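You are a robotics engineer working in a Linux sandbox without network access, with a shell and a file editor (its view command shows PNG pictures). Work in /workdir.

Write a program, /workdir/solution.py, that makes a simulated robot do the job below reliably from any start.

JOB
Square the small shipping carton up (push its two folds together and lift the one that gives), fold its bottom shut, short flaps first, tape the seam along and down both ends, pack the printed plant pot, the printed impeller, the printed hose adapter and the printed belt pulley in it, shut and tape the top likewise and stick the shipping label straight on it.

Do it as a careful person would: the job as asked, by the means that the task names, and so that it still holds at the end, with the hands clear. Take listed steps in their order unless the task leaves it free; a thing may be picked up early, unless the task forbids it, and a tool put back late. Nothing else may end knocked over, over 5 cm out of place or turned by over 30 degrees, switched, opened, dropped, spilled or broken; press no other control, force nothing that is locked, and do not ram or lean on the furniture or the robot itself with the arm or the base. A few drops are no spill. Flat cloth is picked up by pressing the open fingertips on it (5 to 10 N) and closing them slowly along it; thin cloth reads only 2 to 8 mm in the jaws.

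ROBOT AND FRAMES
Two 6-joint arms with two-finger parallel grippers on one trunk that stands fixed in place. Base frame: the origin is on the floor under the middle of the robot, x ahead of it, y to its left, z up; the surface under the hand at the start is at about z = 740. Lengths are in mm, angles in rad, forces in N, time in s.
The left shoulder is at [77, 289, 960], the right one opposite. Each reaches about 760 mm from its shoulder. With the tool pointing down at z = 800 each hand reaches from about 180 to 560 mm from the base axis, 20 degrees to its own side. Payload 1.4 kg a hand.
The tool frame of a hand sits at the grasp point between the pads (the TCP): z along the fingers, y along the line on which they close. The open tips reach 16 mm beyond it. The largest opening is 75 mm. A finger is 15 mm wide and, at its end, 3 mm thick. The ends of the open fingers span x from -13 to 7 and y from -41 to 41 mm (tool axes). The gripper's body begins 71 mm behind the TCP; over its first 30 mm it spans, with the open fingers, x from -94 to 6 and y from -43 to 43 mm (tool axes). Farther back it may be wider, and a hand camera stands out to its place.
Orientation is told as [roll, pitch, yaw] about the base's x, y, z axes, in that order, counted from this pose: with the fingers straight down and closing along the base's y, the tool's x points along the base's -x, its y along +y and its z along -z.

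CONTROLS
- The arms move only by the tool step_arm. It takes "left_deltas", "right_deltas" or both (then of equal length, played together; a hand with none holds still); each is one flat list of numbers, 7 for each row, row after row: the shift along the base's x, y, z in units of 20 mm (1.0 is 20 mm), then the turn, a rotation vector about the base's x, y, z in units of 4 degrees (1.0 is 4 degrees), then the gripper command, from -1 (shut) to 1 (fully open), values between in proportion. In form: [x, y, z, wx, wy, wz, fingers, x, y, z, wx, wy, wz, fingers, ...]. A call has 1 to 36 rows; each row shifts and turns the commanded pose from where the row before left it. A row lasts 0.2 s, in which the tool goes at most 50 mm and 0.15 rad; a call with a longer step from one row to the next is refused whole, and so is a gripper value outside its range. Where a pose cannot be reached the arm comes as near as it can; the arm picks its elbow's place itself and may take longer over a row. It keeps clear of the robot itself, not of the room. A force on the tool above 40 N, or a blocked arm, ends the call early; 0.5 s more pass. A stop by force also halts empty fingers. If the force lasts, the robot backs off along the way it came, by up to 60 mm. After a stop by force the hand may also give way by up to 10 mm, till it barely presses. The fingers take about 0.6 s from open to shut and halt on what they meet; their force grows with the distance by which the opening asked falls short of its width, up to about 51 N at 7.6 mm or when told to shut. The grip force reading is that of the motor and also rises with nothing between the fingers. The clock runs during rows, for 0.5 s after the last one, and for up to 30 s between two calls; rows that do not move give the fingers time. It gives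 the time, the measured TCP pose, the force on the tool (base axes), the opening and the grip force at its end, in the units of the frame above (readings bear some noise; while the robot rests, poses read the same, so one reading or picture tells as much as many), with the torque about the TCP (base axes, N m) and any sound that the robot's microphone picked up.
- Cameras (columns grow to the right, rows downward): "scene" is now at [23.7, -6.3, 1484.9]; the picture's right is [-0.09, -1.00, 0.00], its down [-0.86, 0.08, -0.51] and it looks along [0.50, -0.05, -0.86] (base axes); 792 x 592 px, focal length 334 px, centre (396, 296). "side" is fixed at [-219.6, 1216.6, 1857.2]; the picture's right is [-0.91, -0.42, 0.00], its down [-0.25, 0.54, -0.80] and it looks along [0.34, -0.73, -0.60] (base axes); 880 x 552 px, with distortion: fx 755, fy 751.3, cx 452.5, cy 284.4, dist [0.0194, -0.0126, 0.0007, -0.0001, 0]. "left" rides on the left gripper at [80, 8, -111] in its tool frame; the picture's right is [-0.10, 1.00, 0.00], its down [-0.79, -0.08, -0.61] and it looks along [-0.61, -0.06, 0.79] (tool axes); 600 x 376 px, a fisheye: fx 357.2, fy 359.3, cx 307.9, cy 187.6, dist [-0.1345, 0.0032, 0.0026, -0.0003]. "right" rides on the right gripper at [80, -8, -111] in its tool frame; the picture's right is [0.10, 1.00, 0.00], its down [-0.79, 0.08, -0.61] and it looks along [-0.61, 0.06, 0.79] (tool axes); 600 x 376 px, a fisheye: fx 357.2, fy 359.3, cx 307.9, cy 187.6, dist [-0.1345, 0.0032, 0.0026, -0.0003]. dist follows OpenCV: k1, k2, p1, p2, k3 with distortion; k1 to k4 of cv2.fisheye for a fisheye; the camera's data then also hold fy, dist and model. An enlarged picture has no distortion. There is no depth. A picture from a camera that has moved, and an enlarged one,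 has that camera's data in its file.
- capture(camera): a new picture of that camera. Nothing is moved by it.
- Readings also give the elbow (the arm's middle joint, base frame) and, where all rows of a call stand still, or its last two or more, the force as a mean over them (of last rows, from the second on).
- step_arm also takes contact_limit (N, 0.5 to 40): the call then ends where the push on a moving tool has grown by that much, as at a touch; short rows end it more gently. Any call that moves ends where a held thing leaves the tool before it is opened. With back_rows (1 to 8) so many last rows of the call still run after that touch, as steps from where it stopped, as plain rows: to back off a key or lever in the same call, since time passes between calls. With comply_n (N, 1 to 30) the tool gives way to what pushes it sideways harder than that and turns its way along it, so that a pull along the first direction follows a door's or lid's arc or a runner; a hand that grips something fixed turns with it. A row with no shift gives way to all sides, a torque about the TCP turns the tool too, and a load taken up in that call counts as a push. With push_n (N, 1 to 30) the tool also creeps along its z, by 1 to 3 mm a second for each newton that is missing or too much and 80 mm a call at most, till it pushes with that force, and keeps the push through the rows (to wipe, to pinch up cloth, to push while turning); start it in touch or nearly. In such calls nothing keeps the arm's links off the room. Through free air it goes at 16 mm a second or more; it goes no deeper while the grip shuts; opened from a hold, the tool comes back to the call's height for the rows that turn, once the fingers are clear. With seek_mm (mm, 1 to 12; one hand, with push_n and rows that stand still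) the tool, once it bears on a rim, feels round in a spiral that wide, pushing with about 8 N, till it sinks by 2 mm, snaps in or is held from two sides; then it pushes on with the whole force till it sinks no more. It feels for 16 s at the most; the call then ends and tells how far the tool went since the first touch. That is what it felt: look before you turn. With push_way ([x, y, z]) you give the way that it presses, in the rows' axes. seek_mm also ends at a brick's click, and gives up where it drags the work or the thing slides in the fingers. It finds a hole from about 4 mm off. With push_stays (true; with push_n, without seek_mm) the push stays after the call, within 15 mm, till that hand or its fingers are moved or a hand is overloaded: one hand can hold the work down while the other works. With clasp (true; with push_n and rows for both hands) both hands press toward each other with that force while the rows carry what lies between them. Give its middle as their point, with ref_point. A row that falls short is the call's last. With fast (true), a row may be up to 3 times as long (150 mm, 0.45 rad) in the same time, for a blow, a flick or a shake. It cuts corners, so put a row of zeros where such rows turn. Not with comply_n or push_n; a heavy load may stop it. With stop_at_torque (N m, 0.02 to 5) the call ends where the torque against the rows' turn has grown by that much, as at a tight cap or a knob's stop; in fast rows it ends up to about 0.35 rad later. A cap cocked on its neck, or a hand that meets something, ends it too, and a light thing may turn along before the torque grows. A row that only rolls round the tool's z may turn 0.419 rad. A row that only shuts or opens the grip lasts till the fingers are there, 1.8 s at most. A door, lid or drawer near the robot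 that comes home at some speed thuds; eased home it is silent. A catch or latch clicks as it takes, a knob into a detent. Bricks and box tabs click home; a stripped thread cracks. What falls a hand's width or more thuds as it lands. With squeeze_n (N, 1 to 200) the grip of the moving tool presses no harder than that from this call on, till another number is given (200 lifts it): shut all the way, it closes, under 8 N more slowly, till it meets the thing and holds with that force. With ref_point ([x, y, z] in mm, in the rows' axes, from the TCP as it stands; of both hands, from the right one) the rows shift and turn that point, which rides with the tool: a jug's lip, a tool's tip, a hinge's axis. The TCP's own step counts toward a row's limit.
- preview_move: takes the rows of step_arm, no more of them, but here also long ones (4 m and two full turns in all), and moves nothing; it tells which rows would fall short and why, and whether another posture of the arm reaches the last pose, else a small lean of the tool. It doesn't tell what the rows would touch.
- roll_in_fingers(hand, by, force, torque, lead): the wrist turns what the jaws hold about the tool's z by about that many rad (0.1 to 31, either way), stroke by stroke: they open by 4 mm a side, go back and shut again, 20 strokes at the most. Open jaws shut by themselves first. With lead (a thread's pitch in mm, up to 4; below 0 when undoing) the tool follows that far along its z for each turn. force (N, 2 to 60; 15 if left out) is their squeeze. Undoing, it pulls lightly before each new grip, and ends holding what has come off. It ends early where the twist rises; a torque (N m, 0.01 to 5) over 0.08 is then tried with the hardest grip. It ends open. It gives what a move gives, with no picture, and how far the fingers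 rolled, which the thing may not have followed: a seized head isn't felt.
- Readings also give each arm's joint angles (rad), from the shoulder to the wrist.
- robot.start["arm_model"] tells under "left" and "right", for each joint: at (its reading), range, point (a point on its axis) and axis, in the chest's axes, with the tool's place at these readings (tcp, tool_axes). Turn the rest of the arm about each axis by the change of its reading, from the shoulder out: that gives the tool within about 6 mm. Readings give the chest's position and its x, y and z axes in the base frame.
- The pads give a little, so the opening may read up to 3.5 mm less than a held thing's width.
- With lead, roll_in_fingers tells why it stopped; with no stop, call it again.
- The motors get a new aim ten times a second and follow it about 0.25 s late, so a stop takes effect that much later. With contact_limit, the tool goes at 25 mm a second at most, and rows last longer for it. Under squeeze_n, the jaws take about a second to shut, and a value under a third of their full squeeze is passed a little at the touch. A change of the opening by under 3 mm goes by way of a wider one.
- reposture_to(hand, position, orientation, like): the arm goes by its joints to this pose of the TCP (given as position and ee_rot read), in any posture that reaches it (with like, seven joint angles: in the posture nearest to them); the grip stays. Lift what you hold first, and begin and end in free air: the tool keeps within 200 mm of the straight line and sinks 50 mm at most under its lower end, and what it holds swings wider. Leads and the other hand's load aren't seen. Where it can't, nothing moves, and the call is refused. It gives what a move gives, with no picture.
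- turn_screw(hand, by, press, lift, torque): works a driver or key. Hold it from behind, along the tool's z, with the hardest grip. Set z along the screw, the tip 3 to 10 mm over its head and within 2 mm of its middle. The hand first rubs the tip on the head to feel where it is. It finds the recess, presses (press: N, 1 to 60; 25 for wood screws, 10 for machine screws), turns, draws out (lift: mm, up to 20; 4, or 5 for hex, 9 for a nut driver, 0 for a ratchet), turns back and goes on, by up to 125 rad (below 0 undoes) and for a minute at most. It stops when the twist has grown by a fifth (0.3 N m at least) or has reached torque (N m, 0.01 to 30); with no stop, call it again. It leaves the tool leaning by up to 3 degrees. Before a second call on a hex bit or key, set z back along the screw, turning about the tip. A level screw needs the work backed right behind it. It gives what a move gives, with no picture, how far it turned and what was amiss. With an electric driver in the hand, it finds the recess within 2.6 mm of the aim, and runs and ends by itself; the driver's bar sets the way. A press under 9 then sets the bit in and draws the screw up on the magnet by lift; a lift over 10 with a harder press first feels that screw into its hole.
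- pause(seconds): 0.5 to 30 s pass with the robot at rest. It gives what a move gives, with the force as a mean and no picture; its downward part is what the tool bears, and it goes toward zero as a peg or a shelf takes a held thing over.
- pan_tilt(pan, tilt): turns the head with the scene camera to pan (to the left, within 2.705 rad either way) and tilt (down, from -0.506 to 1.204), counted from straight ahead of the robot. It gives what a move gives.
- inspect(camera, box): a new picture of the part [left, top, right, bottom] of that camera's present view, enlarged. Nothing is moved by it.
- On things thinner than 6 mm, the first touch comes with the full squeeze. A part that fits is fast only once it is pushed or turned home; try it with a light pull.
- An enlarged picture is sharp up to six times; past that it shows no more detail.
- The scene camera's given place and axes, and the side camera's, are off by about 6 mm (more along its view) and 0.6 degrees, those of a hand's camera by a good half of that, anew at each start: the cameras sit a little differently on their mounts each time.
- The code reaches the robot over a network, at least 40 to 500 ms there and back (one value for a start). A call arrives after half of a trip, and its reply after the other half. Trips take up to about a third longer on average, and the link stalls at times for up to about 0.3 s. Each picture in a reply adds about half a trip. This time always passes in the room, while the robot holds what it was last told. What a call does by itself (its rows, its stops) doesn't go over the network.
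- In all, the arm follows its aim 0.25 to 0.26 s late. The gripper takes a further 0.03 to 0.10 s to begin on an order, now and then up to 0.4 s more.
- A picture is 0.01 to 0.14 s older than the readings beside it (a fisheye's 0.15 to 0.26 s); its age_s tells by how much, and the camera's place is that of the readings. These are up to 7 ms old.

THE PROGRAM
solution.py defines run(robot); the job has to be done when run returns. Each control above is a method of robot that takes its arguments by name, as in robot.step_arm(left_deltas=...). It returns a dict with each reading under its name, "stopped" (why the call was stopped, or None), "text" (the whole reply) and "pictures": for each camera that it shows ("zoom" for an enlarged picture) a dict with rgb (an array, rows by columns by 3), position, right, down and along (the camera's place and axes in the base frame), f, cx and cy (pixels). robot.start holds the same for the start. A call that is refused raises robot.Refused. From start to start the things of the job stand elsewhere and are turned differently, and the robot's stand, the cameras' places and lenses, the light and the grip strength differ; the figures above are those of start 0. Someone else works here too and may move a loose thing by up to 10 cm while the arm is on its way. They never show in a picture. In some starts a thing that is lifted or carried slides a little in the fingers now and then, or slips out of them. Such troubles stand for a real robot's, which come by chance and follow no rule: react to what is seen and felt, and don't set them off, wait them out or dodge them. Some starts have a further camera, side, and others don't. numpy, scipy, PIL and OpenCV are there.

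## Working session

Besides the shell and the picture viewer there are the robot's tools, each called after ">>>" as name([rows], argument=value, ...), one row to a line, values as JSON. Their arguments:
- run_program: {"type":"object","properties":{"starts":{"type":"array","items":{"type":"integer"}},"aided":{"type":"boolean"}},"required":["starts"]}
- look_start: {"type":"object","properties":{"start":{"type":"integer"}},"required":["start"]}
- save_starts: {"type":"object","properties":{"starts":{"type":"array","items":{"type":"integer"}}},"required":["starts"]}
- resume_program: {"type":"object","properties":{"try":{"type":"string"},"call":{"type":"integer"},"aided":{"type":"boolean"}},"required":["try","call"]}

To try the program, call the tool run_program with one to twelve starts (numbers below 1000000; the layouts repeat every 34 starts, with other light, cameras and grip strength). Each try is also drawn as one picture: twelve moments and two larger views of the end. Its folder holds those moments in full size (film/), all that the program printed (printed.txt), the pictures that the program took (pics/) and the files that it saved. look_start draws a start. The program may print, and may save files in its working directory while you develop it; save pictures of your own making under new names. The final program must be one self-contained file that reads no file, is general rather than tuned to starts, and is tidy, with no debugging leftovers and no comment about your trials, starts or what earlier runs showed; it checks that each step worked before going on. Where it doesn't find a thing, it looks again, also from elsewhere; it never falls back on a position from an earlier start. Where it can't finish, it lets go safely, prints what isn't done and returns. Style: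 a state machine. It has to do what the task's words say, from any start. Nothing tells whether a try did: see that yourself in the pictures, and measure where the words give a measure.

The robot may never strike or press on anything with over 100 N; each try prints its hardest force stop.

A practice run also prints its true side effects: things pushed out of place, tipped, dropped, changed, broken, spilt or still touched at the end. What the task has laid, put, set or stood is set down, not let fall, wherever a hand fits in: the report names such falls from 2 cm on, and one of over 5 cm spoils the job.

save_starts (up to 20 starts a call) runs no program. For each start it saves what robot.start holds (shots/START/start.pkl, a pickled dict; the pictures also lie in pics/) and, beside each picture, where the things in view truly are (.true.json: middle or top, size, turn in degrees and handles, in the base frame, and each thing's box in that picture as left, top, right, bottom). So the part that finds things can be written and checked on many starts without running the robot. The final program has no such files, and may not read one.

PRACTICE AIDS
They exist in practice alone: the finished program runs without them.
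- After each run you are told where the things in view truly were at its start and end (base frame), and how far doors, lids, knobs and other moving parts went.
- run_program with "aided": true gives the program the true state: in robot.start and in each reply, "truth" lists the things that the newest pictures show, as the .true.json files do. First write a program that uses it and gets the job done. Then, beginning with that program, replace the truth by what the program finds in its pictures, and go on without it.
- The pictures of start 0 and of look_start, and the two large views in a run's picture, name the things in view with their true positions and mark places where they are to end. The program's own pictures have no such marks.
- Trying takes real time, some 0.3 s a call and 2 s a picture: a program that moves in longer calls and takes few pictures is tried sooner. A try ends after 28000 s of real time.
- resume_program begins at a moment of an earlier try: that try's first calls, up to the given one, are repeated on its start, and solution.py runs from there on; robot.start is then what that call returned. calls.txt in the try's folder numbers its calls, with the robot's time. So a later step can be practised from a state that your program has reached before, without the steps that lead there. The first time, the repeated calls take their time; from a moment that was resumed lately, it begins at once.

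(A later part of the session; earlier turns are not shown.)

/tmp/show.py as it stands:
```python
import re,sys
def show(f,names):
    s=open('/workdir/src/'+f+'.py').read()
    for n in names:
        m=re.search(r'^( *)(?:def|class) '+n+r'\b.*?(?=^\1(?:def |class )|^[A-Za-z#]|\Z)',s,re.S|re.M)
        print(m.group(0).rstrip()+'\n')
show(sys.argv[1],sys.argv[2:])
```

>>> run_program(starts=[114,115], aided=true)

```text
start 114: the program ran to its end; ended at 603 s after 285 calls; force stops 0; side effects: none; picture: runs/132_start114/film.png
truly, at the start (base frame, mm): small shipping carton middle [447.0, 88.0, 742.0], turned -88.0 degrees; printed plant pot middle [481.0, 465.0, 764.0], turned 58.0 degrees; small shipping carton inside top [402.0, 87.0, 818.0], turned -88.0 degrees; printed impeller middle [414.0, 333.0, 753.0], turned -19.0 degrees; printed hose adapter middle [433.0, -208.0, 759.0], turned -24.0 degrees; printed belt pulley middle [403.0, -368.0, 751.0], turned -136.0 degrees; shipping label middle [600.0, 331.0, 815.0], turned -46.0 degrees; small shipping carton left bottom flap middle [361.0, 121.0, 748.0], turned to 0.0 degrees (shut 90.0, open 0.0); small shipping carton left wall middle [446.0, 123.0, 748.0], turned to 2.0 degrees (shut 90.0, open 0.0); small shipping carton back bottom flap middle [362.0, -64.0, 751.0], turned to 0.0 degrees (shut 90.0, open 0.0); small shipping carton front bottom flap middle [358.0, 86.0, 742.0], turned to 0.0 degrees (shut 90.0, open 0.0); small shipping carton left top flap middle [530.0, 126.0, 748.0], turned to 0.0 degrees (shut 90.0, open 0.0); small shipping carton back wall middle [451.0, -61.0, 751.0], turned to 178.0 degrees (shut 90.0, open 0.0); small shipping carton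 front top flap middle [535.0, 91.0, 742.0], turned to 0.0 degrees (shut 90.0, open 0.0); label feeder middle [619.0, 350.0, 777.0], turned -46.0 degrees; small shipping carton back top flap middle [540.0, -59.0, 751.0], turned to 0.0 degrees (shut 90.0, open 0.0)
truly, at the end (base frame, mm): small shipping carton middle [429.0, -94.0, 866.0], turned -37.0 degrees; printed plant pot middle [481.0, 465.0, 764.0], turned 58.0 degrees; small shipping carton inside top [475.0, -33.0, 911.0], turned -37.0 degrees; printed impeller middle [414.0, 333.0, 753.0], turned -19.0 degrees; printed hose adapter middle [388.0, -312.0, 759.0], turned -85.0 degrees; printed belt pulley middle [417.0, -396.0, 751.0], turned -150.0 degrees; shipping label middle [600.0, 331.0, 815.0], turned -46.0 degrees; small shipping carton front bottom flap middle [452.0, -64.0, 917.0], turned to 90.9 degrees (shut 90.0, open 0.0); small shipping carton left bottom flap middle [416.0, 11.0, 907.0], turned to 100.0 degrees (shut 90.0, open 0.0); small shipping carton right bottom flap middle [535.0, -77.0, 908.0], turned to 98.3 degrees (shut 90.0, open 0.0); small shipping carton left wall middle [386.0, 34.0, 866.0], turned to 89.6 degrees (shut 90.0, open 0.0)
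truly, parts that move: small shipping carton left bottom flap turns from 90 (shut) to 0 (open) degrees: 0 at the start, 0 to 164 on the way, 100 at the end; small shipping carton left wall turns from 90 (shut) to 0 (open) degrees: 2 at the start, 2 to 135 on the way, 89.6 at the end; small shipping carton back bottom flap turns from 90 (shut) to 0 (open) degrees: 0 at the start, -1.5 to 90.3 on the way, 90.3 at the end; small shipping carton front bottom flap turns from 90 (shut) to 0 (open) degrees: 0 at the start, -0.1 to 91 on the way, 90.9 at the end; small shipping carton left top flap turns from 90 (shut) to 0 (open) degrees: 0 at the start, 0 to 0.4 on the way, 0.3 at the end; small shipping carton back wall turns from 90 (shut) to 0 (open) degrees: 178 at the start, 45 to 178 on the way, 90.4 at the end; small shipping carton front top flap turns from 90 (shut) to 0 (open) degrees: 0 at the start, 0 to 3 on the way, 0.4 at the end; small shipping carton back top flap turns from 90 (shut) to 0 (open) degrees: 0 at the start, -0.4 to 5.1 on the way, 0.9 at the end

start 115: the program ran to its end; ended at 826 s after 452 calls; force stops 0; side effects: none; picture: runs/132_start115/film.png
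truly, at the start (base frame, mm): small shipping carton middle [438.0, 21.0, 742.0], turned -80.0 degrees; printed plant pot middle [398.0, 216.0, 764.0], turned 60.0 degrees; small shipping carton inside top [394.0, 13.0, 818.0], turned -80.0 degrees; printed impeller middle [641.0, -32.0, 753.0], turned -125.0 degrees; printed hose adapter middle [408.0, -299.0, 759.0], turned -51.0 degrees; printed belt pulley middle [387.0, -452.0, 751.0], turned 40.0 degrees; shipping label middle [581.0, 215.0, 815.0], turned -23.0 degrees; small shipping carton back bottom flap middle [377.0, -143.0, 751.0], turned to 0.0 degrees (shut 90.0, open 0.0); small shipping carton left bottom flap middle [348.0, 40.0, 748.0], turned to 0.0 degrees (shut 90.0, open 0.0); small shipping carton back wall middle [464.0, -127.0, 751.0], turned to 178.0 degrees (shut 90.0, open 0.0); small shipping carton left wall middle [432.0, 55.0, 748.0], turned to 2.0 degrees (shut 90.0, open 0.0); small shipping carton front bottom flap middle [351.0, 5.0, 742.0], turned to 0.0 degrees (shut 90.0, open 0.0); small shipping carton back top flap middle [552.0, -112.0, 751.0], turned to 0.0 degrees (shut 90.0, open 0.0); small shipping carton left top flap middle [515.0, 70.0, 748.0], turned to 0.0 degrees (shut 90.0, open 0.0); small shipping carton front top flap middle [525.0, 36.0, 742.0], turned to 0.0 degrees (shut 90.0, open 0.0); label feeder middle [591.0, 239.0, 777.0], turned -23.0 degrees
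truly, at the end (base frame, mm): small shipping carton middle [419.0, -151.0, 866.0], turned -46.0 degrees; printed plant pot middle [501.0, 320.0, 764.0], turned 46.0 degrees; small shipping carton inside top [474.0, -98.0, 911.0], turned -46.0 degrees; printed impeller middle [337.0, 265.0, 753.0], turned -116.0 degrees; printed hose adapter middle [373.0, -523.0, 759.0], turned -72.0 degrees; printed belt pulley middle [387.0, -452.0, 751.0], turned 40.0 degrees; shipping label middle [583.0, 211.0, 815.0], turned -19.0 degrees; small shipping carton front bottom flap middle [441.0, -130.0, 940.0], turned to 53.9 degrees (shut 90.0, open 0.0); small shipping carton right bottom flap middle [530.0, -153.0, 905.0], turned to 102.2 degrees (shut 90.0, open 0.0); small shipping carton back bottom flap middle [513.0, -70.0, 941.0], turned to 50.5 degrees (shut 90.0, open 0.0); small shipping carton left bottom flap middle [423.0, -48.0, 904.0], turned to 103.7 degrees (shut 90.0, open 0.0); small shipping carton right wall middle [555.0, -180.0, 866.0], turned to 87.4 degrees (shut 90.0, open 0.0)
truly, parts that move: small shipping carton back bottom flap turns from 90 (shut) to 0 (open) degrees: 0 at the start, -2.2 to 86.3 on the way, 50.5 at the end; small shipping carton left bottom flap turns from 90 (shut) to 0 (open) degrees: 0 at the start, 0 to 172 on the way, 103.7 at the end; small shipping carton back wall turns from 90 (shut) to 0 (open) degrees: 178 at the start, 45 to 178 on the way, 92.6 at the end; small shipping carton left wall turns from 90 (shut) to 0 (open) degrees: 2 at the start, 2 to 135 on the way, 87.4 at the end; small shipping carton front bottom flap turns from 90 (shut) to 0 (open) degrees: 0 at the start, -0.1 to 91.8 on the way, 53.9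 at the end; small shipping carton back top flap turns from 90 (shut) to 0 (open) degrees: 0 at the start, -2.5 to 7.1 on the way, -0.2 at the end; small shipping carton left top flap turns from 90 (shut) to 0 (open) degrees: 0 at the start, 0 to 1.6 on the way, 1.4 at the end; small shipping carton front top flap turns from 90 (shut) to 0 (open) degrees: 0 at the start, -0.8 to 6.6 on the way, 1.2 at the end
```

```bash
cd /workdir; cut -c1-230 runs/132_start115/log.txt | grep -v '^$' | awk 'NR>0' | grep -n '==\|##\|!' | head -120
```

```text
1:== survey call 0
8:== make_room call 8
31:== make_room call 32
55:== make_room call 57
77:== make_room call 80
78:== fetch_gun call 80
102:== align call 105
111:== align call 113
113:== square call 114
135:== stand_up call 137
154:== stand_up call 152
159:== crease_short_flaps call 154
171:== fold_short_flaps call 165
177:== fold_long_flaps call 171
198:== tape call 192
218:   ! heard: rip
223:   ! heard: snap
226:##  tape: the roller did not bear on the carton
227:== recover call 221
239:== tape call 233
266:##  tape: the roller did not bear on the carton
267:== recover call 262
279:== tape call 274
306:##  tape: the roller did not bear on the carton
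307:== recover call 303
319:== tape call 315
349:##  tape: the roller did not bear on the carton
350:== recover call 346
362:== tape call 358
390:##  tape: the roller did not bear on the carton
391:== recover call 388
403:== tape call 400
450:##  Not done: tape its bottom; pack the parts; fold its top shut; tape its top; stick the label on
451:== end done
```

```bash
cd /workdir; sed -n '/== tape/,$p' runs/132_start114/log.txt | cut -c1-260 | head -120; ls runs/132_start114/pics | tail -12
```

```text
== tape call 226
   > fit_carton #227 463,-30,140 [] q0.96 | C 412,-90,866 y-40.0 t90 in 461,-31,911 bb=89 bt=0 bw=90 fb=90 ft=3 lb=99 lt=0 lw=89 rb=97
   > find_gun #228 523,-378,-110 | None
   > find_gun #229 525,-379,-109 | None
#230 481s reach_roun:277 tra |r 522,-338,818 e0,-1,3 F0,0,0 w60.5
   > refine_gun #232 529,-373,-107 from 525,-379,-109 | 527,-377,769 y-108.0 t0
#233 484s reach_roun:290 rea |r 525,-334,770 e1,-2,4 F-11,-1,3 w60.5
#234 485s reach_roun:291 tou |r 526,-333,761 e2,0,5 F-1,-1,1 w60.5
#235 486s reach_roun:291 tou |r 525,-333,754 e1,0,4 F-4,0,1 w60.5
#236 487s reach_roun:291 tou |r 526,-333,748 e2,0,4 F-1,0,0 w60.5
#237 488s reach_roun:291 tou |r 527,-333,746 e2,0,8 F11,2,0 w60.5
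#238 489s reach_roun:292 rea |r 520,-333,754 e-4,-1,-5 F0,-1,-1 w60.5
   > refine_gun #240 533,-370,-109 from 529,-373,-107 | 527,-377,769 y-108.0 t0
#241 491s reach_roun:300 rea |r 530,-328,761 e1,-1,4 F-14,-2,1 w60.5
#242 492s reach_roun:301 set |r 530,-328,759 e2,-2,5 F-6,-1,2 w60.5
#243 493s take_gun:361 fin |r 529,-328,759 e1,-1,5 F-5,-1,1 w22.1
#244 496s take_gun:366 tak |r 525,-330,831 e-3,-2,-1 F0,0,-6 w21.8
#245 502s tape:757 tra |r 663,-170,1092 e4,2,11 F4,0,-1 w21.8
   > refine_grip #247 lean [0.  5.3 0. ] roller [-11.3 -14.1  -0. ]
#248 505s tape:762 tap |r 647,-155,1041 e4,0,6 F14,0,-4 w21.8
   ! heard: rip
#249 509s tape:764 pre |l 415,17,917 e-1,3,-5 F-2,4,19 w59.6 |r 634,-146,1038 e-3,2,6 F11,-6,-5 w21.8
   ! heard: rip
#250 511s tape:765 pre |l 414,17,917 e-1,3,-5 F-5,4,19 w59.6 |r 631,-146,1069 e0,0,-1 F7,-4,-7 w21.8
#251 514s tape:766 tap |l 413,19,916 e-2,4,-6 F1,0,19 w59.6 |r 636,-149,1080 e6,-1,7 F-4,0,-4 w21.8
#252 517s tape:767 tap |r 616,-132,1116 e4,0,4 F6,0,-2 w21.8
   ! heard: rip
#253 521s tape:773 pre |r 615,-134,1090 e-4,-5,-14 F0,-1,6 w21.8
#254 522s tape:773 pre |r 615,-133,1090 e0,-1,-1 F1,0,8 w21.8
   ! heard: rip, rip
#255 525s tape:773 pre |r 573,-95,1094 e22,-8,-1 F5,1,7 w21.8
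#256 529s tape:777 tap |l 386,40,985 e2,0,-5 F4,-2,1 w59.6
#257 533s tape:778 tra |l 396,300,1219 e2,0,-1 F3,-3,5 w59.6
   > fit_carton #258 463,-32,141 [] q0.96 | C 412,-90,866 y-40.0 t90 in 461,-31,911 bb=90 bw=90 fb=91 ft=2 lb=100 lw=89 rb=99 rw=89
   ! heard: rip, rip, rip, rip
#259 538s tape:783 pre |r 473,-13,1105 e9,-3,-1 F6,1,8 w21.8
   > refine_grip #260 lean [0.  2.4 0. ] roller [-7.  11.1 -0. ]
   ! heard: rip, rip
#261 543s tape:783 pre |r 388,51,1097 e4,-1,1 F0,0,8 w21.8
   ! heard: rip
#262 546s tape:783 pre |r 326,100,1070 e2,-2,1 F2,0,5 w21.8
   > refine_grip #263 lean [ 0.  -3.3  0. ] roller [ 3.4 11.8 -0. ]
#264 548s tape:786 tap |r 309,109,1070 e1,-1,1 F-1,-7,6 w21.8
   ! heard: rip
#265 555s tape:788 tap |r 254,160,1017 e0,1,8 F0,-1,-1 w21.8
#266 558s tape:791 tra |l 433,43,955 e2,2,-1 F-10,4,-4 w0.0
#267 561s tape:792 tou |l 433,21,922 e4,0,8 F2,0,4 w0.0
#268 562s tape:792 tou |l 434,21,922 e4,-1,14 F-2,2,4 w0.0
   ! heard: rip
#269 565s tape:793 tap |l 434,24,919 e4,2,-3 F2,-1,15 w0.0 |r 266,149,1013 e1,-2,6 F-2,4,-4 w21.8
#270 567s tape:795 pre |r 268,147,1011 e2,-5,3 F-4,4,-2 w21.8
#271 569s tape:795 pre |r 278,140,1014 e11,-3,46 F-8,5,5 w21.8
#272 570s tape:795 pre |r 284,137,1010 e11,1,44 F-8,7,2 w21.8
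#273 573s tape:797 tap |r 278,140,993 e3,0,10 F0,-3,-2 w21.8
#274 575s tape:798 tap |l 432,48,958 e1,0,-7 F-3,0,-3 w0.0
#275 579s tape:799 tra |l 395,298,1219 e1,-2,-1 F1,-2,1 w0.0
#276 583s tape:800 tap |r 308,115,1134 e1,2,5 F0,-1,-6 w21.8
   ! heard: snap
#277 590s lay_gun:370 tra |r 522,-333,826 e-3,-3,7 F3,1,-3 w21.8
#278 592s lay_gun:371 lay |r 524,-333,771 e-1,-4,7 F-13,0,-2 w21.8
#279 594s lay_gun:372 lay |r 525,-333,760 e0,-4,11 F-2,1,-2 w21.8
#280 595s lay_gun:374 lay |r 525,-332,759 e0,-3,11 F0,0,3 w21.8
#281 596s lay_gun:379 fin |r 528,-332,759 e3,-2,10 F-1,0,3 w55.7
#282 598s lay_gun:380 lay |r 522,-332,823 e-3,-3,-6 F-3,0,-2 w55.7
#283 602s tape:802 tra |r 394,-303,1221 e0,-3,1 F0,1,0 w55.7
== check_tape call 283
   > fit_carton #284 476,-34,144 [] q0.97 | C 429,-94,866 y-37.0 t90 in 475,-33,911 fb=90 lb=100 lw=89 rb=98
   > view #285 C 429,-94,866 y-37.0 t90 in 475,-33,911 fb=90 lb=100 lw=89 rb=98
   > taped_share #285 1.00
   > taped_share #285 1.00
== turn_over call 285
== stopped
283_zoom.json
283_zoom.png
295_zoom.json
295_zoom.png
297_zoom.json
297_zoom.png
300_zoom.json
300_zoom.png
323_zoom.json
323_zoom.png
324_zoom.json
324_zoom.png
```

```bash
cd /workdir; sed -n '198,266p' runs/132_start115/log.txt | cut -c1-200; sed -n '113,135p' runs/132_start115/log.txt | cut -c1-200
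```

```text
== tape call 192
   > fit_carton #193 473,-87,135 [] q0.97 | C 415,-142,866 y-44.0 t90 in 468,-87,911 bb=85 bt=0 bw=91 fb=91 ft=3 lb=106 lt=0 lw=89 rb=102
   > find_gun #194 488,-533,-119 | None
   > find_gun #195 488,-533,-119 | None
#196 387s reach_roun:277 tra |r 495,-487,818 e3,4,3 F9,-1,0 w60.4
   > refine_gun #198 496,-535,-113 from 488,-533,-119 | 490,-533,769 y-118.0 t0
#199 390s reach_roun:290 rea |r 498,-491,769 e2,3,3 F10,-3,0 w60.4
#200 391s reach_roun:291 tou |r 498,-491,760 e2,3,4 F0,0,1 w60.4
#201 392s reach_roun:291 tou |r 498,-492,753 e2,2,3 F1,0,1 w60.4
#202 393s reach_roun:291 tou |r 498,-492,746 e2,2,3 F0,1,1 w60.4
#203 394s reach_roun:291 tou |r 498,-491,744 e2,2,8 F0,0,3 w60.4
#204 395s reach_roun:292 rea |r 493,-490,749 e-3,3,-8 F6,-1,-4 w60.4
   > refine_gun #206 497,-534,-115 from 496,-535,-113 | 490,-533,769 y-118.0 t0
#207 397s reach_roun:300 rea |r 496,-490,750 e-2,1,-5 F13,-3,-4 w60.4
#208 398s reach_roun:301 set |r 496,-490,752 e-4,2,-6 F-3,0,-2 w60.4
#209 399s take_gun:361 fin |r 496,-490,753 e-4,2,-6 F0,0,0 w21.8
#210 402s take_gun:366 tak |r 496,-491,827 e-2,0,-3 F-1,0,-6 w21.8
#212 411s tape:757 tra |r 658,-245,1089 e2,-1,8 F-13,2,-8 w21.8
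   > refine_grip #214 lean [0.  1.6 0. ] roller [-6.6 -1.5 -0. ]
#215 415s tape:762 tap |r 647,-230,1035 e5,-2,1 F4,-1,-1 w21.8
   ! heard: rip
#216 418s tape:764 pre |l 404,-27,925 e-4,16,3 F-1,3,24 w59.7 |r 632,-217,1038 e-2,4,7 F0,-7,-5 w21.8
#217 420s tape:765 pre |l 392,-16,923 e-16,28,1 F-5,7,25 w59.7 |r 630,-212,1059 e-18,14,1 F3,-4,-5 w21.8
#218 424s tape:766 tap |l 393,-18,922 e-15,26,0 F1,2,24 w59.7 |r 643,-225,1075 e1,3,8 F-9,2,-6 w21.8
#219 426s tape:767 tap |r 628,-209,1109 e4,1,2 F6,0,-3 w21.8
   ! heard: snap
#220 430s tape:773 pre |r 629,-221,1035 e-12,-20,-59 F-1,1,-7 w21.8
#221 432s tape:773 pre |r 629,-221,981 e-2,-17,-57 F1,-1,-2 w21.8
##  tape: the roller did not bear on the carton
== recover call 221
#223 435s let_go:101 let |l 393,-18,923 e-15,25,1 F-2,3,23 w59.7
#224 437s draw_back:126 dra |r 624,-226,1031 e1,2,2 F11,0,-5 w21.8
#225 441s let_go:107 tra |r 397,-299,1226 e3,1,6 F2,1,2 w21.8
   > resync right 3,1,6 -> 2,1,7 time_s: 441.8 left_position: [388.3, -14.7, 937.8] left_ee_r
#227 446s lay_gun:370 tra |r 498,-476,824 e-1,0,5 F-12,3,-4 w21.8
#228 448s lay_gun:371 lay |r 500,-477,770 e2,-1,6 F-1,0,-2 w21.8
#229 449s lay_gun:372 lay |r 501,-478,755 e3,-2,6 F1,0,-4 w21.8
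#230 451s lay_gun:374 lay |r 498,-477,752 e0,0,4 F-3,1,2 w21.8
#231 452s lay_gun:379 fin |r 498,-476,749 e-1,0,0 F1,-1,0 w55.8
#232 454s lay_gun:380 lay |r 497,-475,825 e-1,1,-4 F-10,2,-2 w55.8
#233 457s let_go:113 tra |r 393,-300,1220 e0,0,0 F1,3,2 w55.8
== tape call 233
   > fit_carton #234 473,-84,136 [] q0.96 | C 400,-131,880 y-44.0 t90 in 449,-72,924 bb=85 bt=0 bw=90 fb=91 ft=4 lb=112 lt=0 lw=89 rb=105
   > find_gun #235 486,-522,-120 | None
   > find_gun #236 487,-521,-120 | None
#237 462s reach_roun:277 tra |r 492,-476,816 e0,3,1 F4,0,0 w60.1
   > refine_gun #239 496,-523,-115 from 487,-521,-120 | 490,-521,769 y-119.0 t0
#240 465s reach_roun:290 rea |r 500,-480,769 e2,2,3 F0,1,1 w60.1
#241 466s reach_roun:291 tou |r 499,-480,758 e1,2,2 F-4,1,0 w60.1
#242 467s reach_roun:291 tou |r 500,-481,751 e2,1,3 F-6,2,2 w60.1
#243 468s reach_roun:291 tou |r 500,-481,744 e2,1,3 F2,0,2 w59.7
#244 469s reach_roun:291 tou |r 500,-481,744 e2,1,10 F-2,0,4 w59.7
#245 470s reach_roun:292 rea |r 494,-479,748 e-4,3,-8 F-9,2,0 w60.1
   > refine_gun #247 497,-521,-116 from 496,-523,-115 | 490,-521,769 y-119.0 t0
#248 472s reach_roun:300 rea |r 497,-478,751 e-2,1,-4 F9,-2,-2 w60.1
#249 473s reach_roun:301 set |r 496,-478,752 e-3,0,-5 F-2,0,-1 w60.1
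#250 474s take_gun:361 fin |r 497,-478,753 e-3,1,-5 F1,-1,0 w21.8
#251 477s take_gun:366 tak |r 496,-479,825 e-2,-1,-5 F0,0,-5 w21.8
#252 484s tape:757 tra |r 660,-236,1087 e-1,3,7 F-17,4,-8 w21.8
   > refine_grip #254 lean [0.  1.2 0. ] roller [-5.9  1.1  0. ]
#255 487s tape:762 tap |r 650,-225,1034 e3,0,1 F8,-2,-3 w21.8
#256 491s tape:764 pre |l 394,-19,923 e-14,24,1 F-1,4,27 w59.7 |r 633,-210,1036 e-11,10,8 F9,-6,-3 w21.8
#257 492s tape:764 pre |l 383,-7,920 e-25,36,-2 F-3,3,28 w59.7 |r 619,-202,1051 e-8,10,13 F-5,-5,-5 w21.8
#258 494s tape:765 pre |l 376,-1,918 e-32,43,-4 F-4,5,29 w59.7 |r 615,-198,1072 e-24,17,5 F-2,-3,-8 w21.8
#259 498s tape:766 tap |l 382,-8,919 e-27,36,-3 F-2,3,25 w59.7 |r 629,-210,1081 e3,2,6 F-6,1,-7 w21.8
#260 500s tape:767 tap |r 613,-195,1117 e4,0,3 F4,0,-6 w21.8
#261 504s tape:773 pre |r 616,-209,1043 e-8,-26,-60 F-11,1,-6 w21.8
#262 506s tape:773 pre |r 618,-214,992 e4,-27,-55 F3,-2,-2 w21.8
##  tape: the roller did not bear on the carton
== square call 114
#115 187s square:452 tra |l 356,-86,787 e0,0,2 F3,-4,-1 w0.0
#116 191s square:452 tra |r 552,-84,787 e0,-1,2 F0,-1,1 w0.0
   > fit_carton #117 456,-66,91 [] q0.93 | C 461,-67,742 y-91.0 t0 in 416,-66,818 bb=0 bt=0 bw=178 fb=0 ft=0 lb=0 lt=0 lw=2
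#118 194s pin:430 tou |l 358,-88,762 e2,-3,10 F-2,4,4 w0.0 |r 553,-82,765 e1,1,5 F0,0,0 w0.0
#119 195s pin:430 tou |l 361,-89,762 e5,-3,16 F-4,10,7 w0.0 |r 553,-82,760 e1,1,6 F0,1,1 w0.0
#120 196s pin:430 tou |l 361,-88,762 e5,-3,17 F-4,4,6 w0.0 |r 554,-82,754 e2,1,5 F0,0,2 w0.0
#121 197s pin:430 tou |l 361,-88,763 e6,-3,17 F-2,2,5 w0.0 |r 554,-81,754 e2,1,11 F0,-1,4 w0.0
#122 199s pin:432 pin |r 551,-82,752 e-1,1,-2 F3,1,8 w0.0
#123 201s pin:435 pin |l 317,-87,760 e2,-2,2 F-1,3,3 w0.0
#124 203s pin:439 pin |l 328,-85,754 e-19,0,-1 F-10,8,7 w0.0
#125 207s pin:443 pin |l 324,-86,751 e-4,-1,-3 F-2,-4,8 w0.0
#126 211s square:455 squ |l 323,-87,749 e-6,-2,-5 F-3,-1,14 w0.0 |r 430,-347,782 e-1,1,2 F2,0,-1 w0.0
#127 214s square:456 tou |r 432,-346,739 e1,-1,3 F0,-1,-1 w0.0
#128 215s square:456 tou |r 432,-347,738 e1,-1,9 F-3,0,6 w0.0
#129 216s square:457 squ |r 432,-345,739 e1,-2,-2 F4,-1,0 w0.0
#130 217s square:458 tou |r 431,-329,739 e0,-5,-2 F2,-3,0 w0.0
#131 218s square:458 tou |r 430,-328,739 e-1,-10,-2 F2,-3,0 w0.0
#133 232s raise_fold:473 rai |l 324,-87,750 e-4,-2,-5 F-4,2,14 w0.0 |r 427,-74,845 e-7,-3,6 F0,-6,8 w0.0
#135 245s raise_fold:475 rai |l 324,-86,749 e-5,-1,-5 F-3,-3,13 w0.0 |r 430,-256,894 e-2,4,-3 F0,1,0 w0.0
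#136 247s raise_fold:477 rai |l 330,-83,785 e0,1,-3 F-1,-2,-4 w0.0 |r 431,-282,899 e0,3,0 F-3,0,0 w0.0
#137 254s raise_fold:478 tra |l 395,301,1222 e1,1,2 F3,-2,5 w0.0 |r 394,-299,1218 e0,1,-2 F0,-1,0 w0.0
== stand_up call 137
```

```bash
cd /workdir; for f in runs/12[3-8]_start*/log.txt; do grep -A1 'tape:79[0-9] pre\|tape:7[0-9][0-9] pre' $f | grep -v '^--' >/dev/null; echo -n "$f: "; awk '/tape:[0-9]+ tou/{flag=1} flag&&/tape:[0-9]+ pre/{match($0,/e-?[0-9]+,-?[0-9]+,-?[0-9]+/); printf "%s ", substr($0,RSTART,RLENGTH)} flag&&/heard: .*snap/{printf "SNAP "} /== check_tape/{if(flag)printf "| "; flag=0}' $f; echo; done | cut -c1-200; grep -n "ROLLER\|GUN" src/10_things.py | head -20
```

```text
runs/123_start35/log.txt: 
runs/123_start37/log.txt: e3,-14,6 e1,-12,6 e7,-5,50 e8,-1,49 SNAP | e3,-6,12 e4,-3,15 SNAP | 
runs/123_start40/log.txt: e-2,-13,3 e-2,-11,1 e-3,-5,6 SNAP | e-1,-10,4 e-3,-7,4 SNAP e-2,-2,6 SNAP | 
runs/123_start46/log.txt: e4,-6,12 e5,-8,8 e3,1,12 SNAP | e3,-6,11 e2,-4,11 SNAP | 
runs/123_start47/log.txt: e3,-17,3 e1,-12,2 e2,1,8 SNAP | e1,-3,3 e3,3,9 SNAP SNAP | 
runs/123_start58/log.txt: e0,-9,3 e1,-12,1 e1,-4,10 SNAP | e4,-2,5 e6,-5,9 e4,-2,9 SNAP | 
runs/123_start59/log.txt: e3,-15,4 e3,-12,4 e4,-2,7 SNAP | e3,-8,6 e0,-6,5 e12,1,46 e15,10,47 SNAP | 
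runs/123_start63/log.txt: e3,-15,5 e0,-11,5 e1,1,10 SNAP | e0,-7,6 e1,-3,11 SNAP | 
runs/123_start64/log.txt: e3,-14,6 e2,-10,7 e3,1,12 SNAP | e2,-6,1 SNAP e3,0,8 SNAP | 
runs/123_start65/log.txt: e5,-18,3 e-1,-8,2 e2,-2,10 SNAP | e4,-5,4 e4,-5,4 e1,0,10 SNAP | 
runs/123_start66/log.txt: e5,-11,3 e3,-8,2 e3,-2,7 SNAP | e7,-5,5 e5,-2,5 e16,4,49 e18,11,49 SNAP | 
runs/123_start67/log.txt: e3,-8,3 e2,-7,2 e1,-2,9 SNAP | e1,-6,5 e11,-1,46 e13,5,46 SNAP | 
runs/124_start63/log.txt: 
runs/125_start63/log.txt: 
runs/126_start63/log.txt: 
runs/127_start63/log.txt: 
runs/128_start35/log.txt: e3,-13,9 e2,-15,7 e0,-9,8 e-1,-5,6 SNAP | e1,-5,4 e1,-2,7 SNAP SNAP | 
runs/128_start38/log.txt: e4,-8,4 e3,-6,2 e4,-2,8 SNAP | e3,-4,4 SNAP e4,-2,5 SNAP | 
runs/128_start39/log.txt: e5,-20,8 e2,-13,7 e1,0,13 SNAP | e4,-10,7 e4,-8,8 e3,-1,11 SNAP SNAP | 
runs/128_start41/log.txt: 
runs/128_start42/log.txt: e7,-21,5 e3,-13,2 e3,-1,9 SNAP | e3,-8,6 e2,-5,6 e2,3,10 SNAP SNAP | 
runs/128_start43/log.txt: e3,-14,3 e1,-10,3 e3,-1,12 SNAP | e0,-3,4 e12,-4,40 e3,-1,11 SNAP | 
runs/128_start44/log.txt: e0,-13,4 e-3,-11,0 e-2,-5,9 SNAP | e2,-10,15 e2,-4,20 e23,-71,61 SNAP e32,-71,39 e-9,8,-1 e-9,9,-1 e-10,-4,-16 e-4,0,0 e19,-12,-3 e5,-5,-4 e7,-2,2 e4,-2,1 e0,-7,1 SNAP e0,-3,
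runs/128_start48/log.txt: e3,-15,0 e0,-13,-3 e0,-7,1 SNAP | e2,-11,0 e0,-8,1 e0,-3,10 SNAP SNAP | 
runs/128_start52/log.txt: e4,-11,8 e3,-9,7 e3,-8,8 e1,-3,6 SNAP | e20,-60,26 SNAP e7,-19,16 e-13,8,-6 e-13,8,-6 e-3,-10,-17 e1,-6,-1 e20,-11,0 e10,-6,1 e7,-4,2 e5,-4,2 e4,-6,5 e4,-4,5 e4,3,9 SNAP SNAP
runs/128_start55/log.txt: e3,-12,3 e3,-11,4 e1,0,9 SNAP | e5,-8,4 e2,-6,4 SNAP e3,-2,9 SNAP | 
runs/128_start57/log.txt: e3,-15,5 e1,-13,1 e1,-1,12 SNAP | e1,-8,2 e0,-4,2 e2,0,10 SNAP | 
runs/128_start69/log.txt: e3,-8,6 e2,-8,5 e9,9,48 SNAP | e2,-5,4 SNAP e2,0,6 SNAP | 
54:GUN_HALF = 29.0
55:GUN_ROLL = drum(33, 11, 51, -23, 26)
56:GUN_HANDLE = corners((-149, -26, -16), (-25, -8, 13))
57:GUN_ROLLER = drum(140, -49, 11, -24, 24)
58:ROLLER = vec(142, -51, 0)
59:ROLLER_END = ring(142, -51, 25, 11)
60:GUN_TAPE = np.vstack([drum(142, -51, 12, -23, 24), drum(66, 20, 8, -23, 24)])
61:GUN_SPHERES = np.vstack([beads((-138, -17, 0), (-30, -17, 0), 18, 6), np.c_[ring(33, 11, 0, 24, 6), np.full(6, 34)],
```

```bash
cd /workdir; python3 /tmp/show.py 60_job fold_long_flaps refold_long_flaps hold_shut let_go recover run faults look_at_shut_carton; sed -n '177,198p' runs/132_start115/log.txt | cut -c1-200; for f in runs/12[38]_start*/log.txt runs/132*/log.txt; do echo -n "$(dirname $f | cut -c6-): "; grep 'tape:7[0-9][0-9] pre |l' $f | sed 's/.*pre |l \([^ ]*\) \(e[^ ]*\) \(F[^ ]*\).*/\2/' | head -8 | tr '\n' ' '; echo; done
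```

```text
    def fold_long_flaps(self):
        """Draws the carton round by its far flap, folds both long flaps and leaves the left hand holding them down."""
        arms, top, goal = self.arms, self.top, self.plan.taping
        near, far = self.look_at_open_carton()
        start = self.scene.carton
        start = start.turned(max(0, SQUARE_ON + 2 - start.yaw), start.at(80, FLANK))
        self.travel(left=pinch_aim(start, top, far, opening=50).back(70))
        self.check_carton(self.open_shape(near, far))
        arms.move(15, left=pinch_aim(start, top, far))
        if not 1.2 < arms.fingers("left", SHUT) < 6:
            arms.fingers("left", 40)
            arms.move(15, left=arms.aim["left"].back(70))
            raise Trouble("the far flap was not gripped")
        self.draw_carton(start, goal, far)
        self.look_at_open_carton()
        carton = self.scene.carton
        pinch = pinch_aim(goal, top, far)

        def folding(hand, angle):
            push = near_flap_aim(carton, top, angle, 0, np.interp(angle, (0, 20, 40, 80, 90), (1.5, 5.5, 6.5, 7, 10)))
            force, at = push.loads[0]
            return push if hand == "right" else pinch.pushing(-(force @ carton.across) * carton.across, at).pushing(-5 * Z, carton.at(30))

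        self.travel(right=near_flap_aim(carton, top, 0, 40))
        self.fold_near_flap(folding, carton, far)
        most = next((angle for angle in (76, 70, 64) if Sweep([("left", pinch_aim(carton, top, angle))]).cost([]) < 150), 58)
        self.retry = "refold_long_flaps"
        arms.move(8, 4, left=[pinch_aim(carton, top, angle, 0, 5) for angle in steps(0, most, 13)])
        arms.pause(4)
        free = most - 31
        arms.move(8, 4, left=[pinch_aim(carton, top, most - 16, 0, 3), pinch_aim(carton, top, free)])
        arms.fingers("left", 22)
        arms.move(15, left=pinch_aim(carton, top, free).back(75))
        return self.hold_long_flaps(free - 8)

    def refold_long_flaps(self):
        """Presses the long flaps down again after the hands have had to let go of them."""
        far, = self.look_at_carton(lambda angle: standing_shape(self.top, (90, 90, 70, angle)), 60)
        distance, angle = self.scene.carton.off(self.plan.taping)
        if far < 28 and angle < 25:
            return "fold_long_flaps"
        if angle > 10 or distance > 45:
            self.slide(self.plan.taping, slide_aim, self.top, standing_shape(self.top))
            return "refold_long_flaps"
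        self.scene.carton_size = (vec(-END, -FLANK, 0), vec(END, FLANK, self.top + 60))
        self.travel(right=near_flap_aim(self.scene.carton, self.top, 20, 40))
        self.arms.move(8, 4, right=[near_flap_aim(self.scene.carton, self.top, angle, 0, angle / 18) for angle in range(20, 91, 10)])
        return self.hold_long_flaps(min(far, 70) - 8)

== fold_long_flaps call 171
   > fit_carton #172 416,28,89 [ 1.7 -1.3] q0.96 | C 340,32,866 y-91.0 t90 in 417,31,911 bb=0 bw=92 fb=0 lb=104 lt=0 lw=88 rb=102 rw=88
#173 332s fold_long_:648 tra |l 496,158,992 e4,4,0 F6,1,1 w50.2
   > fit_carton #174 416,28,89 [] q0.96 | C 340,32,866 y-91.0 t90 in 417,31,911 bb=0 bt=1 bw=92 fb=0 lb=104 lt=0 lw=88 rb=102
#175 334s fold_long_:650 fol |l 497,94,957 e4,2,-2 F5,1,1 w50.2
#176 335s fold_long_:651 fin |l 498,94,957 e5,2,-3 F3,0,0 w2.6
#177 340s draw_carto:638 dra |l 451,15,974 e6,-5,15 F1,-1,2 w2.6
   > fit_carton #178 464,-86,140 [ 6.1 -6.1] q0.97 | C 414,-141,873 y-41.0 t92 in 465,-82,915 bb=-1 bt=1 bw=90 fb=0 lb=104 lt=0 lw=89 rb=102 rw=89
#179 343s fold_long_:665 tra |r 416,-197,974 e1,2,1 F6,-2,2 w0.0
#180 347s fold_near_:681 fol |l 449,15,969 e3,-5,10 F-1,4,4 w2.6 |r 473,-126,960 e0,5,0 F-4,-3,4 w0.0
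#181 350s fold_near_:681 fol |l 450,19,968 e4,-1,9 F-4,2,5 w2.6 |r 482,-115,917 e2,6,-4 F0,0,8 w0.0
#182 355s fold_long_:669 fol |l 435,-7,948 e1,11,21 F-9,14,19 w3.0
#184 362s fold_long_:672 fol |l 446,-7,960 e5,2,13 F-2,3,2 w2.6
#185 363s fold_long_:673 fin |l 446,-8,956 e5,1,9 F1,0,1 w21.8
#186 365s fold_long_:674 fol |l 377,15,971 e3,2,-1 F3,-5,0 w21.8
#187 370s hold_long_:694 tra |l 428,-19,1008 e2,3,1 F7,-7,4 w59.7
#188 372s hold_long_:695 hol |l 428,-19,959 e2,2,-3 F3,-3,4 w59.7
#189 376s hold_long_:696 hol |l 413,-34,931 e5,9,9 F2,-1,11 w59.7
#190 378s hold_long_:698 hol |l 409,-33,925 e1,11,3 F1,1,21 w59.7 |r 481,-121,919 e1,0,-6 F-5,-1,-3 w0.0
#191 380s hold_long_:701 hol |r 474,-148,980 e-2,1,-5 F-8,1,-6 w0.0
#192 383s hold_long_:703 tra |r 395,-298,1219 e1,2,-1 F-2,-2,-4 w0.0
== tape call 192
123_start35: 
123_start37: e-1,2,-7 e-1,3,-7 e-3,3,-7 e-3,3,-8 e-3,3,-8 e-3,1,-8 
123_start40: e0,5,3 e0,5,3 e-2,8,3 e2,0,2 e2,0,2 e2,0,2 
123_start46: e-1,3,-5 e-1,3,-5 e-3,1,-6 e-3,1,-6 
123_start47: e-1,8,5 e-3,9,4 e-11,18,3 e4,4,5 e-2,10,4 
123_start58: e8,-2,2 e7,-2,2 e5,0,2 e-2,2,1 e-1,3,1 e-1,2,1 
123_start59: e1,2,-8 e2,2,-8 e-9,8,-8 e-9,8,-8 e-9,8,-8 e-3,2,-9 e-3,3,-9 e-1,3,-8 
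123_start63: e1,6,-3 e1,6,-3 e2,6,-3 e-3,2,-3 e-4,2,-3 e-4,2,-3 
123_start64: e1,7,0 e1,7,0 e-2,10,1 e2,5,0 e1,5,0 e3,6,0 
123_start65: e5,6,6 e3,8,6 e-1,12,6 e5,5,5 e4,5,5 e4,6,5 
123_start66: e-2,3,-4 e-2,3,-4 e-4,5,-3 e-2,3,-5 e-2,3,-5 
123_start67: e1,3,-6 e0,3,-6 e1,3,-5 e-6,0,-6 e-5,0,-6 e-4,1,-6 
128_start35: e-1,6,-2 e-1,6,-2 e-2,4,-2 e-2,4,-2 
128_start38: e0,5,-7 e0,5,-7 e0,4,-7 e-2,4,-8 e-2,4,-8 e-2,4,-8 
128_start39: e2,5,-1 e2,5,-1 e2,5,-1 e0,7,-2 e-1,6,-2 e0,6,-2 
128_start41: 
128_start42: e4,3,2 e3,3,1 e3,4,1 e-1,1,1 e-1,1,0 e0,2,1 
128_start43: e11,1,-3 e9,1,-4 e5,6,-3 e-2,4,-4 e-2,4,-4 e-2,4,-4 
128_start44: e4,10,1 e1,14,1 e3,8,0 e3,10,0 e-9,8,-1 e-9,9,-1 
128_start48: e1,3,-5 e1,3,-5 e1,3,-5 e-3,3,-5 e-3,3,-5 e-3,3,-5 
128_start52: e-1,4,-5 e-1,4,-5 e-3,3,-6 e-3,3,-6 e-13,8,-6 e-13,8,-6 
128_start55: e3,2,-7 e2,2,-7 e3,2,-7 e-2,1,-7 e-2,1,-8 e-1,1,-8 
128_start57: e3,7,0 e3,7,0 e1,9,1 e-2,6,-1 e-2,6,-1 e-1,7,0 
128_start69: e0,4,-2 e0,4,-2 e2,3,-3 e2,3,-2 
132_start114: e-1,3,-5 e-1,3,-5 
132_start115: e-4,16,3 e-16,28,1 e-14,24,1 e-25,36,-2 e-32,43,-4 e-26,37,-2 e-36,46,-5 e-66,78,-23 Traceback (most recent call last):
  File "/tmp/show.py", line 7, in <module>
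    show(sys.argv[1],sys.argv[2:])
    ~~~~^^^^^^^^^^^^^^^^^^^^^^^^^^
  File "/tmp/show.py", line 6, in show
    print(m.group(0).rstrip()+'\n')
          ^^^^^^^
AttributeError: 'NoneType' object has no attribute 'group'
```

```bash
cd /workdir; sed -n '/^class Arms/,$p' src/30_arms.py | head -220
```

```text
class Arms:
    """Moves the two arms and keeps track of what they were last told."""

    def __init__(self, robot):
        self.robot = robot
        self.reading = robot.start
        self.burden = dict.fromkeys(HANDS)
        self.opening = {hand: self.width(hand) for hand in HANDS}
        self.aim = {hand: self.pose(hand) for hand in HANDS}
        self.command = dict(self.aim)
        self.sounds = []

    def pose(self, hand):
        return Aim(vec(self.reading[hand + "_position"]), Rotation.from_euler("xyz", self.reading[hand + "_ee_rot"]).as_matrix() @ DOWN)

    def width(self, hand):
        return float(self.reading[hand + "_gripper_width"])

    def grip_force(self, hand):
        return float(self.reading[hand + "_finger_force"])

    def spheres(self, hand):
        return arm_spheres(hand, joints(hand, self.pose(hand))[0], max(0, min(WIDE, self.width(hand))), self.burden[hand])

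    def room_for(self, hand, aim):
        """How far an arm at an aim keeps from the other one as that was last told, which is what the robot goes by."""
        other = OTHER[hand]
        return separation(arm_spheres(hand, joints(hand, aim)[0]),
                          arm_spheres(other, joints(other, self.command[other])[0], self.opening[other]))

    def note(self, reply):
        self.reading = reply
        self.sounds += [line for line in reply["text"].splitlines() if line.startswith("heard")]

    def heard(self, sound):
        return any(sound in line for line in self.sounds)

    def pause(self, seconds):
        self.note(self.robot.pause(seconds=seconds))

    def move(self, speed=25, turn=7, squeeze=None, again=True, **ways):
        """Plays aims (one or a list for each hand) together, at so many mm and degrees a row at the most."""
        ways = {hand: way if isinstance(way, list) else [way] for hand, way in ways.items()}
        rows = {hand: [] for hand in ways}
        for aims in zip(*ways.values()):
            deltas = {}
            for hand, aim in zip(ways, aims):
                before, after = self.command[hand], within_reach(hand, command_for(hand, aim, self.burden[hand]))
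                deltas[hand] = (after.position - before.position, turn_between(before.axes, after.axes))
                self.aim[hand], self.command[hand] = aim, after
                self.opening[hand] = self.opening[hand] if aim.opening is None else aim.opening
            count = max(1, *(math.ceil(max(norm(shift) / speed, norm(angle) / turn)) for shift, angle in deltas.values()))
            for hand, (shift, angle) in deltas.items():
                rows[hand] += [[*shift / count / 20, *angle / count / 4, self.opening[hand] / WIDE * 2 - 1]] * count
        try:
            self.play(rows, **({"squeeze_n": squeeze} if squeeze else {}))
        except Trouble as trouble:      # friction may hide a push, so that a pressing arm counts as blocked
            if not again or "blocked" not in str(trouble) or not any(way[-1].loads for way in ways.values()) or len(rows[hand]) > 36:
                raise
            self.move(8, 4, again=False, **{hand: ways[hand][-1].eased(.85) if hand in ways else self.aim[hand] for hand in HANDS})

    def play(self, rows, **options):
        idle = {hand: self.pose(hand) for hand in HANDS if hand not in rows}
        for first in range(0, len(next(iter(rows.values()))), 36):
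            try:
                self.note(self.robot.step_arm(**{hand + "_deltas": [float(v) for row in rows[hand][first:first + 36] for v in row]
                                                 for hand in rows}, **options))
                if self.reading["stopped"]:         # a stop tells both arms to stay where they are
                    self.command.update(idle)
                fault = self.reading["stopped"] or ("out of reach" in self.reading["text"] and "a pose was out of reach")
            except self.robot.Refused as refusal:
                fault = str(refusal)
            if fault:
                for hand in rows:
                    self.aim[hand] = self.command[hand] = self.pose(hand)
                raise Trouble(f"the move ended early: {fault}")

    def fingers(self, hand, opening, squeeze=200):
        """Opens or shuts the fingers and gives their width."""
        self.move(squeeze=squeeze, **{hand: self.aim[hand].opened(opening)})
        return self.width(hand)

    def beyond(self, hand, aim, point=None):
        """How far a point that rides with the tool, by default its tip, is from where the aim puts it."""
        point, pose = aim.tip if point is None else point, self.pose(hand)
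        return pose.position + pose.axes @ aim.axes.T @ (point - aim.position) - point

    def touch(self, most=30, **feelers):
        """Feels along a way from an aim, for each hand (aim, way), till the tool bears on something.

        The command leads by a little more than friction makes the tool lag, and a tool that does not follow it is in touch.
        Gives how far along the way that is.
        """
        depths, leads, lags = dict.fromkeys(feelers, 0.0), dict.fromkeys(feelers, 10.0), dict.fromkeys(feelers, 11.0)
        for step in range(18):
            self.move(4, **{hand: aim.free().shifted((depths[hand] + leads[hand]) * way) for hand, (aim, way) in feelers.items()})
            found = {hand: self.beyond(hand, aim) @ way for hand, (aim, way) in feelers.items()}
            if step and all(abs(found[hand] - depths[hand]) < 2.5 for hand in feelers):
                return found
            if max(found.values()) > most:
                break
            lags = {hand: min(lags[hand], depths[hand] + leads[hand] - found[hand]) for hand in feelers}
            depths, leads = found, {hand: max(10, lag + 6) for hand, lag in lags.items()}
        raise Trouble("nothing was felt where it should be")

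    def settle(self, hand):
        """Takes out what the tool, in free air, has come to rest off its aim."""
        aim = self.aim[hand]
        error = aim.position - self.pose(hand).position
        if norm(error) > 2:
            self.move(**{hand: aim.shifted(.8 * error)})

    def resync(self, hand):
        """Tells the arm its command afresh and in full, since a stop leaves it open what it was last told."""
        command = self.command[hand]
        with suppress(self.robot.Refused):
            self.note(self.robot.reposture_to(hand=hand, position=command.position.tolist(),
                                              like=list(self.reading[hand + "_joint angles"]),
                                              orientation=Rotation.from_matrix(command.axes @ DOWN).as_euler("xyz").tolist()))

    def travel(self, obstacles, speed=36, **goals):
        """Brings hands to their aims through free air, round the obstacles and each other."""
        here = {hand: joints(hand, self.pose(hand))[0] for hand in HANDS}
        ways = {}
        for hand, goal in goals.items():
            q, spare = joints(hand, within_reach(hand, goal))
            if spare < 0:
                raise Trouble(f"the {hand} hand cannot reach {goal.position.round()}")
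            other = OTHER[hand]
            beside = arm_spheres(other, here[other], self.opening[other], self.burden[other])

            def room(angles):
                spheres = arm_spheres(hand, angles, WIDE if goal.opening else self.opening[hand], self.burden[hand])
                wrist = spheres[12]
                return min(clearance(spheres, obstacles + TRUNK), separation(spheres, beside) - 20,
                           math.hypot(wrist[0] - 60, wrist[1] - 300 * SIDE[hand]) - 70 if wrist[0] > 0 else -1)

            route = find_route(np.clip(here[hand], LOWEST, HIGHEST), q, room)
            if route is None:
                raise Trouble(f"no way found for the {hand} arm")
            ways[hand], here[hand] = self.spread(hand, [here[hand]] + route, speed), q
        if len(ways) == 2:
            count = max(map(len, ways.values()))
            both = {hand: way + way[-1:] * (count - len(way)) for hand, way in ways.items()}
            shapes = [[arm_spheres(hand, q, WIDE, self.burden[hand]) for q in both[hand]] for hand in HANDS]
            turns = [both] if min(map(separation, *shapes)) > 50 else [{hand: way} for hand, way in ways.items()]
        else:
            turns = [ways]
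        for together in turns:
            self.move(48, 8.4, **{hand: [links(hand, q)[0].opened(goals[hand].opening) for q in way[:-1]] + [goals[hand]]
                                  for hand, way in together.items()})

    @staticmethod
    def spread(hand, route, speed):
        """One set of joint angles a row along a route, slower at its corners and ends."""
        rows = []
        for a, b in zip(route, route[1:]):
            poses = [links(hand, q)[0] for q in np.linspace(a, b, 9)]
            count = 8 * max(max(norm(p.position - o.position) / speed, norm(turn_between(o.axes, p.axes)) / (speed / 4.7))
                            for o, p in zip(poses, poses[1:]))
            pace = np.r_[.5, np.ones(max(0, math.ceil(count - 1))), .5]
            rows += [a + share * (b - a) for share in np.cumsum(pace) / pace.sum()]
        return rows


def rest_aim(hand):
    return links(hand, REST)[0]
```

```bash
cd /workdir; python3 /tmp/show.py 60_job hold_long_flaps let_go recover stand_up look_at_lying_carton; grep -n "VISITS\|visits" src/60_job.py | head; ls runs/131_start115/pics/*zoom.png | sed 's/.*\///' | tr '\n' ' '; ls runs/131_start115/film
```

```text
    def hold_long_flaps(self, far):
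        """Presses the far flap down from an angle; the left fingers then span the seam, and relieve the right hand."""
        arms, carton, top = self.arms, self.scene.carton, self.top
        self.scene.carton_size = (vec(-END, -FLANK, 0), vec(END, FLANK, top + 60))
        over = straddle_aim(carton, top, far, 8)
        self.travel(left=over.shifted(45 * Z))
        arms.move(12, left=over)
        arms.move(6, left=[straddle_aim(carton, top, angle, 0, np.interp(angle, (far, 90), (1, 7))) for angle in steps(far, 90, 9)])
        off = near_flap_aim(carton, top, 90)
        arms.move(8, left=straddle_aim(carton, top).pushing(-20 * Z), right=off.shifted(4 * Z))
        if not -16 < arms.beyond("left", arms.aim["left"])[2] < 14:
            raise Trouble("the long flaps did not go down")
        arms.move(right=off.shifted(12 * Z).back(60))
        self.scene.carton_size, self.hold = (vec(-END, -FLANK, 0), vec(END, FLANK, top)), arms.aim["left"]
        self.rest("right")
        self.finished("fold its bottom shut" if top == UPSIDE_DOWN else "fold its top shut")
        return "tape"

    def let_go(self):
        """Draws the hands back, puts down what they still hold and brings them to rest."""
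        arms = self.arms
        arms.pause(1.5)
        if self.grip and arms.width("right") < 10:
            self.grip = arms.burden["right"] = None
        if self.carried and arms.width(self.carried.hand) < 10:
            self.fallen_in = self.carried.part if self.over_carton(arms.pose(self.carried.hand).tip, 10) else None
            arms.burden[self.carried.hand] = self.carried = None
        if self.skew is not None and not self.holds_label():
            self.skew = arms.burden["left"] = None
        hands = ("right",) if self.hold else HANDS
        if self.hold:
            arms.move(8, left=self.hold)
        for hand in hands:
            with suppress(Trouble):
                self.draw_back(hand)
        for hand in sorted(hands, key=lambda hand: bool(arms.burden[hand])):
            with suppress(Trouble):
                self.rest(hand)
            arms.resync(hand)
        if self.grip:
            self.lay_gun(self.plan.parking)
        if self.carried:
            self.stand_part(self.carried.spot)
        self.rest(*hands)

    def recover(self):
        self.let_go()
        for part in PARTS if self.plan else ():
            if part not in self.scene.parts and part not in self.packed:
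                self.look_for_lost(part)
        return self.retry

    def stand_up(self):
        """Stands the squared carton on one of its open ends."""
        self.scene.carton, posture = find_posture(self.carton_view(), self.scene.carton, 204, 204)
        if posture == "open":
            self.scene.carton_size = (vec(-END, -FLANK, 0), vec(END, FLANK, 2 * TUBE))
            skew = self.look_at_tube()
            if abs(skew - 90) < 7:
                self.finished("square the carton up")
                return "fetch_gun" if self.plan.gun_stays else "crease_short_flaps"
            self.carry_carton(STAND_UP, [tube_shape(skew)], 1)
        else:
            skew = self.look_at_lying_carton()
            if skew < 80:
                return "align" if skew < 15 else "square_again"
            self.carry_carton(STAND_UP, [lying_shape(skew)])
        with suppress(Trouble):
            self.true_up()
        self.unclasp()
        return "stand_up"

    def look_at_lying_carton(self):
        """Gives the angle at which its end walls stand."""
        view = self.carton_view()
        fits = [fit_carton(view, self.scene.carton, lambda angle: [lying_shape(angle)], [skew], 50) for skew in (10, 50, 90)]
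        spot, (skew,), quality = max(fits, key=lambda fit: fit[2])
        if quality < .75:
            raise Trouble("the carton does not look as it should")
        self.scene.carton = spot
        return skew

6:MOST_VISITS = {"make_room": MOST_MOVES + 1, "align": 10, "stand_up": 10, "turn_over": 10, "pack": 14, "recover": 16}
25:        self.visits = Counter()
46:        self.visits[state, self.top] += 1
47:        if self.visits[state, self.top] > MOST_VISITS.get(state, 5):
231:        move = self.visits["make_room", self.top] <= MOST_MOVES and self.plan.next_move()
408:        if self.plan.squaring_cost(flat) < self.plan.squaring_cost(goal) + 100 * self.visits["align", self.top] \
438:            for deep in (-117, -109, -101)[:1 + self.visits["square", self.top]]:
523:            self.visits[quarter] += 1
524:            quarter = quarter if self.visits[quarter] % 2 else hanging(quarter)
007_zoom.png 008_zoom.png 012_zoom.png 022_zoom.png 042_zoom.png 045_zoom.png 054_zoom.png 069_zoom.png 072_zoom.png 081_zoom.png 100_zoom.png 110_zoom.png 126_zoom.png 129_zoom.png 138_zoom.png 154_zoom.png 157_zoom.png 167_zoom.png 183_zoom.png 193_zoom.png 220_zoom.png 221_zoom.png 224_zoom.png 234_zoom.png 258_zoom.png 259_zoom.png 262_zoom.png 271_zoom.png 293_zoom.png 294_zoom.png 298_zoom.png 325_zoom.png 326_zoom.png 329_zoom.png 338_zoom.png 361_zoom.png 362_zoom.png 377_zoom.png 380_zoom.png 388_zoom.png 408_zoom.png 00_0s.png
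01_53s.png
02_92s.png
03_132s.png
04_185s.png
05_250s.png
06_327s.png
07_416s.png
08_561s.png
09_612s.png
10_667s.png
11_719s.png
```

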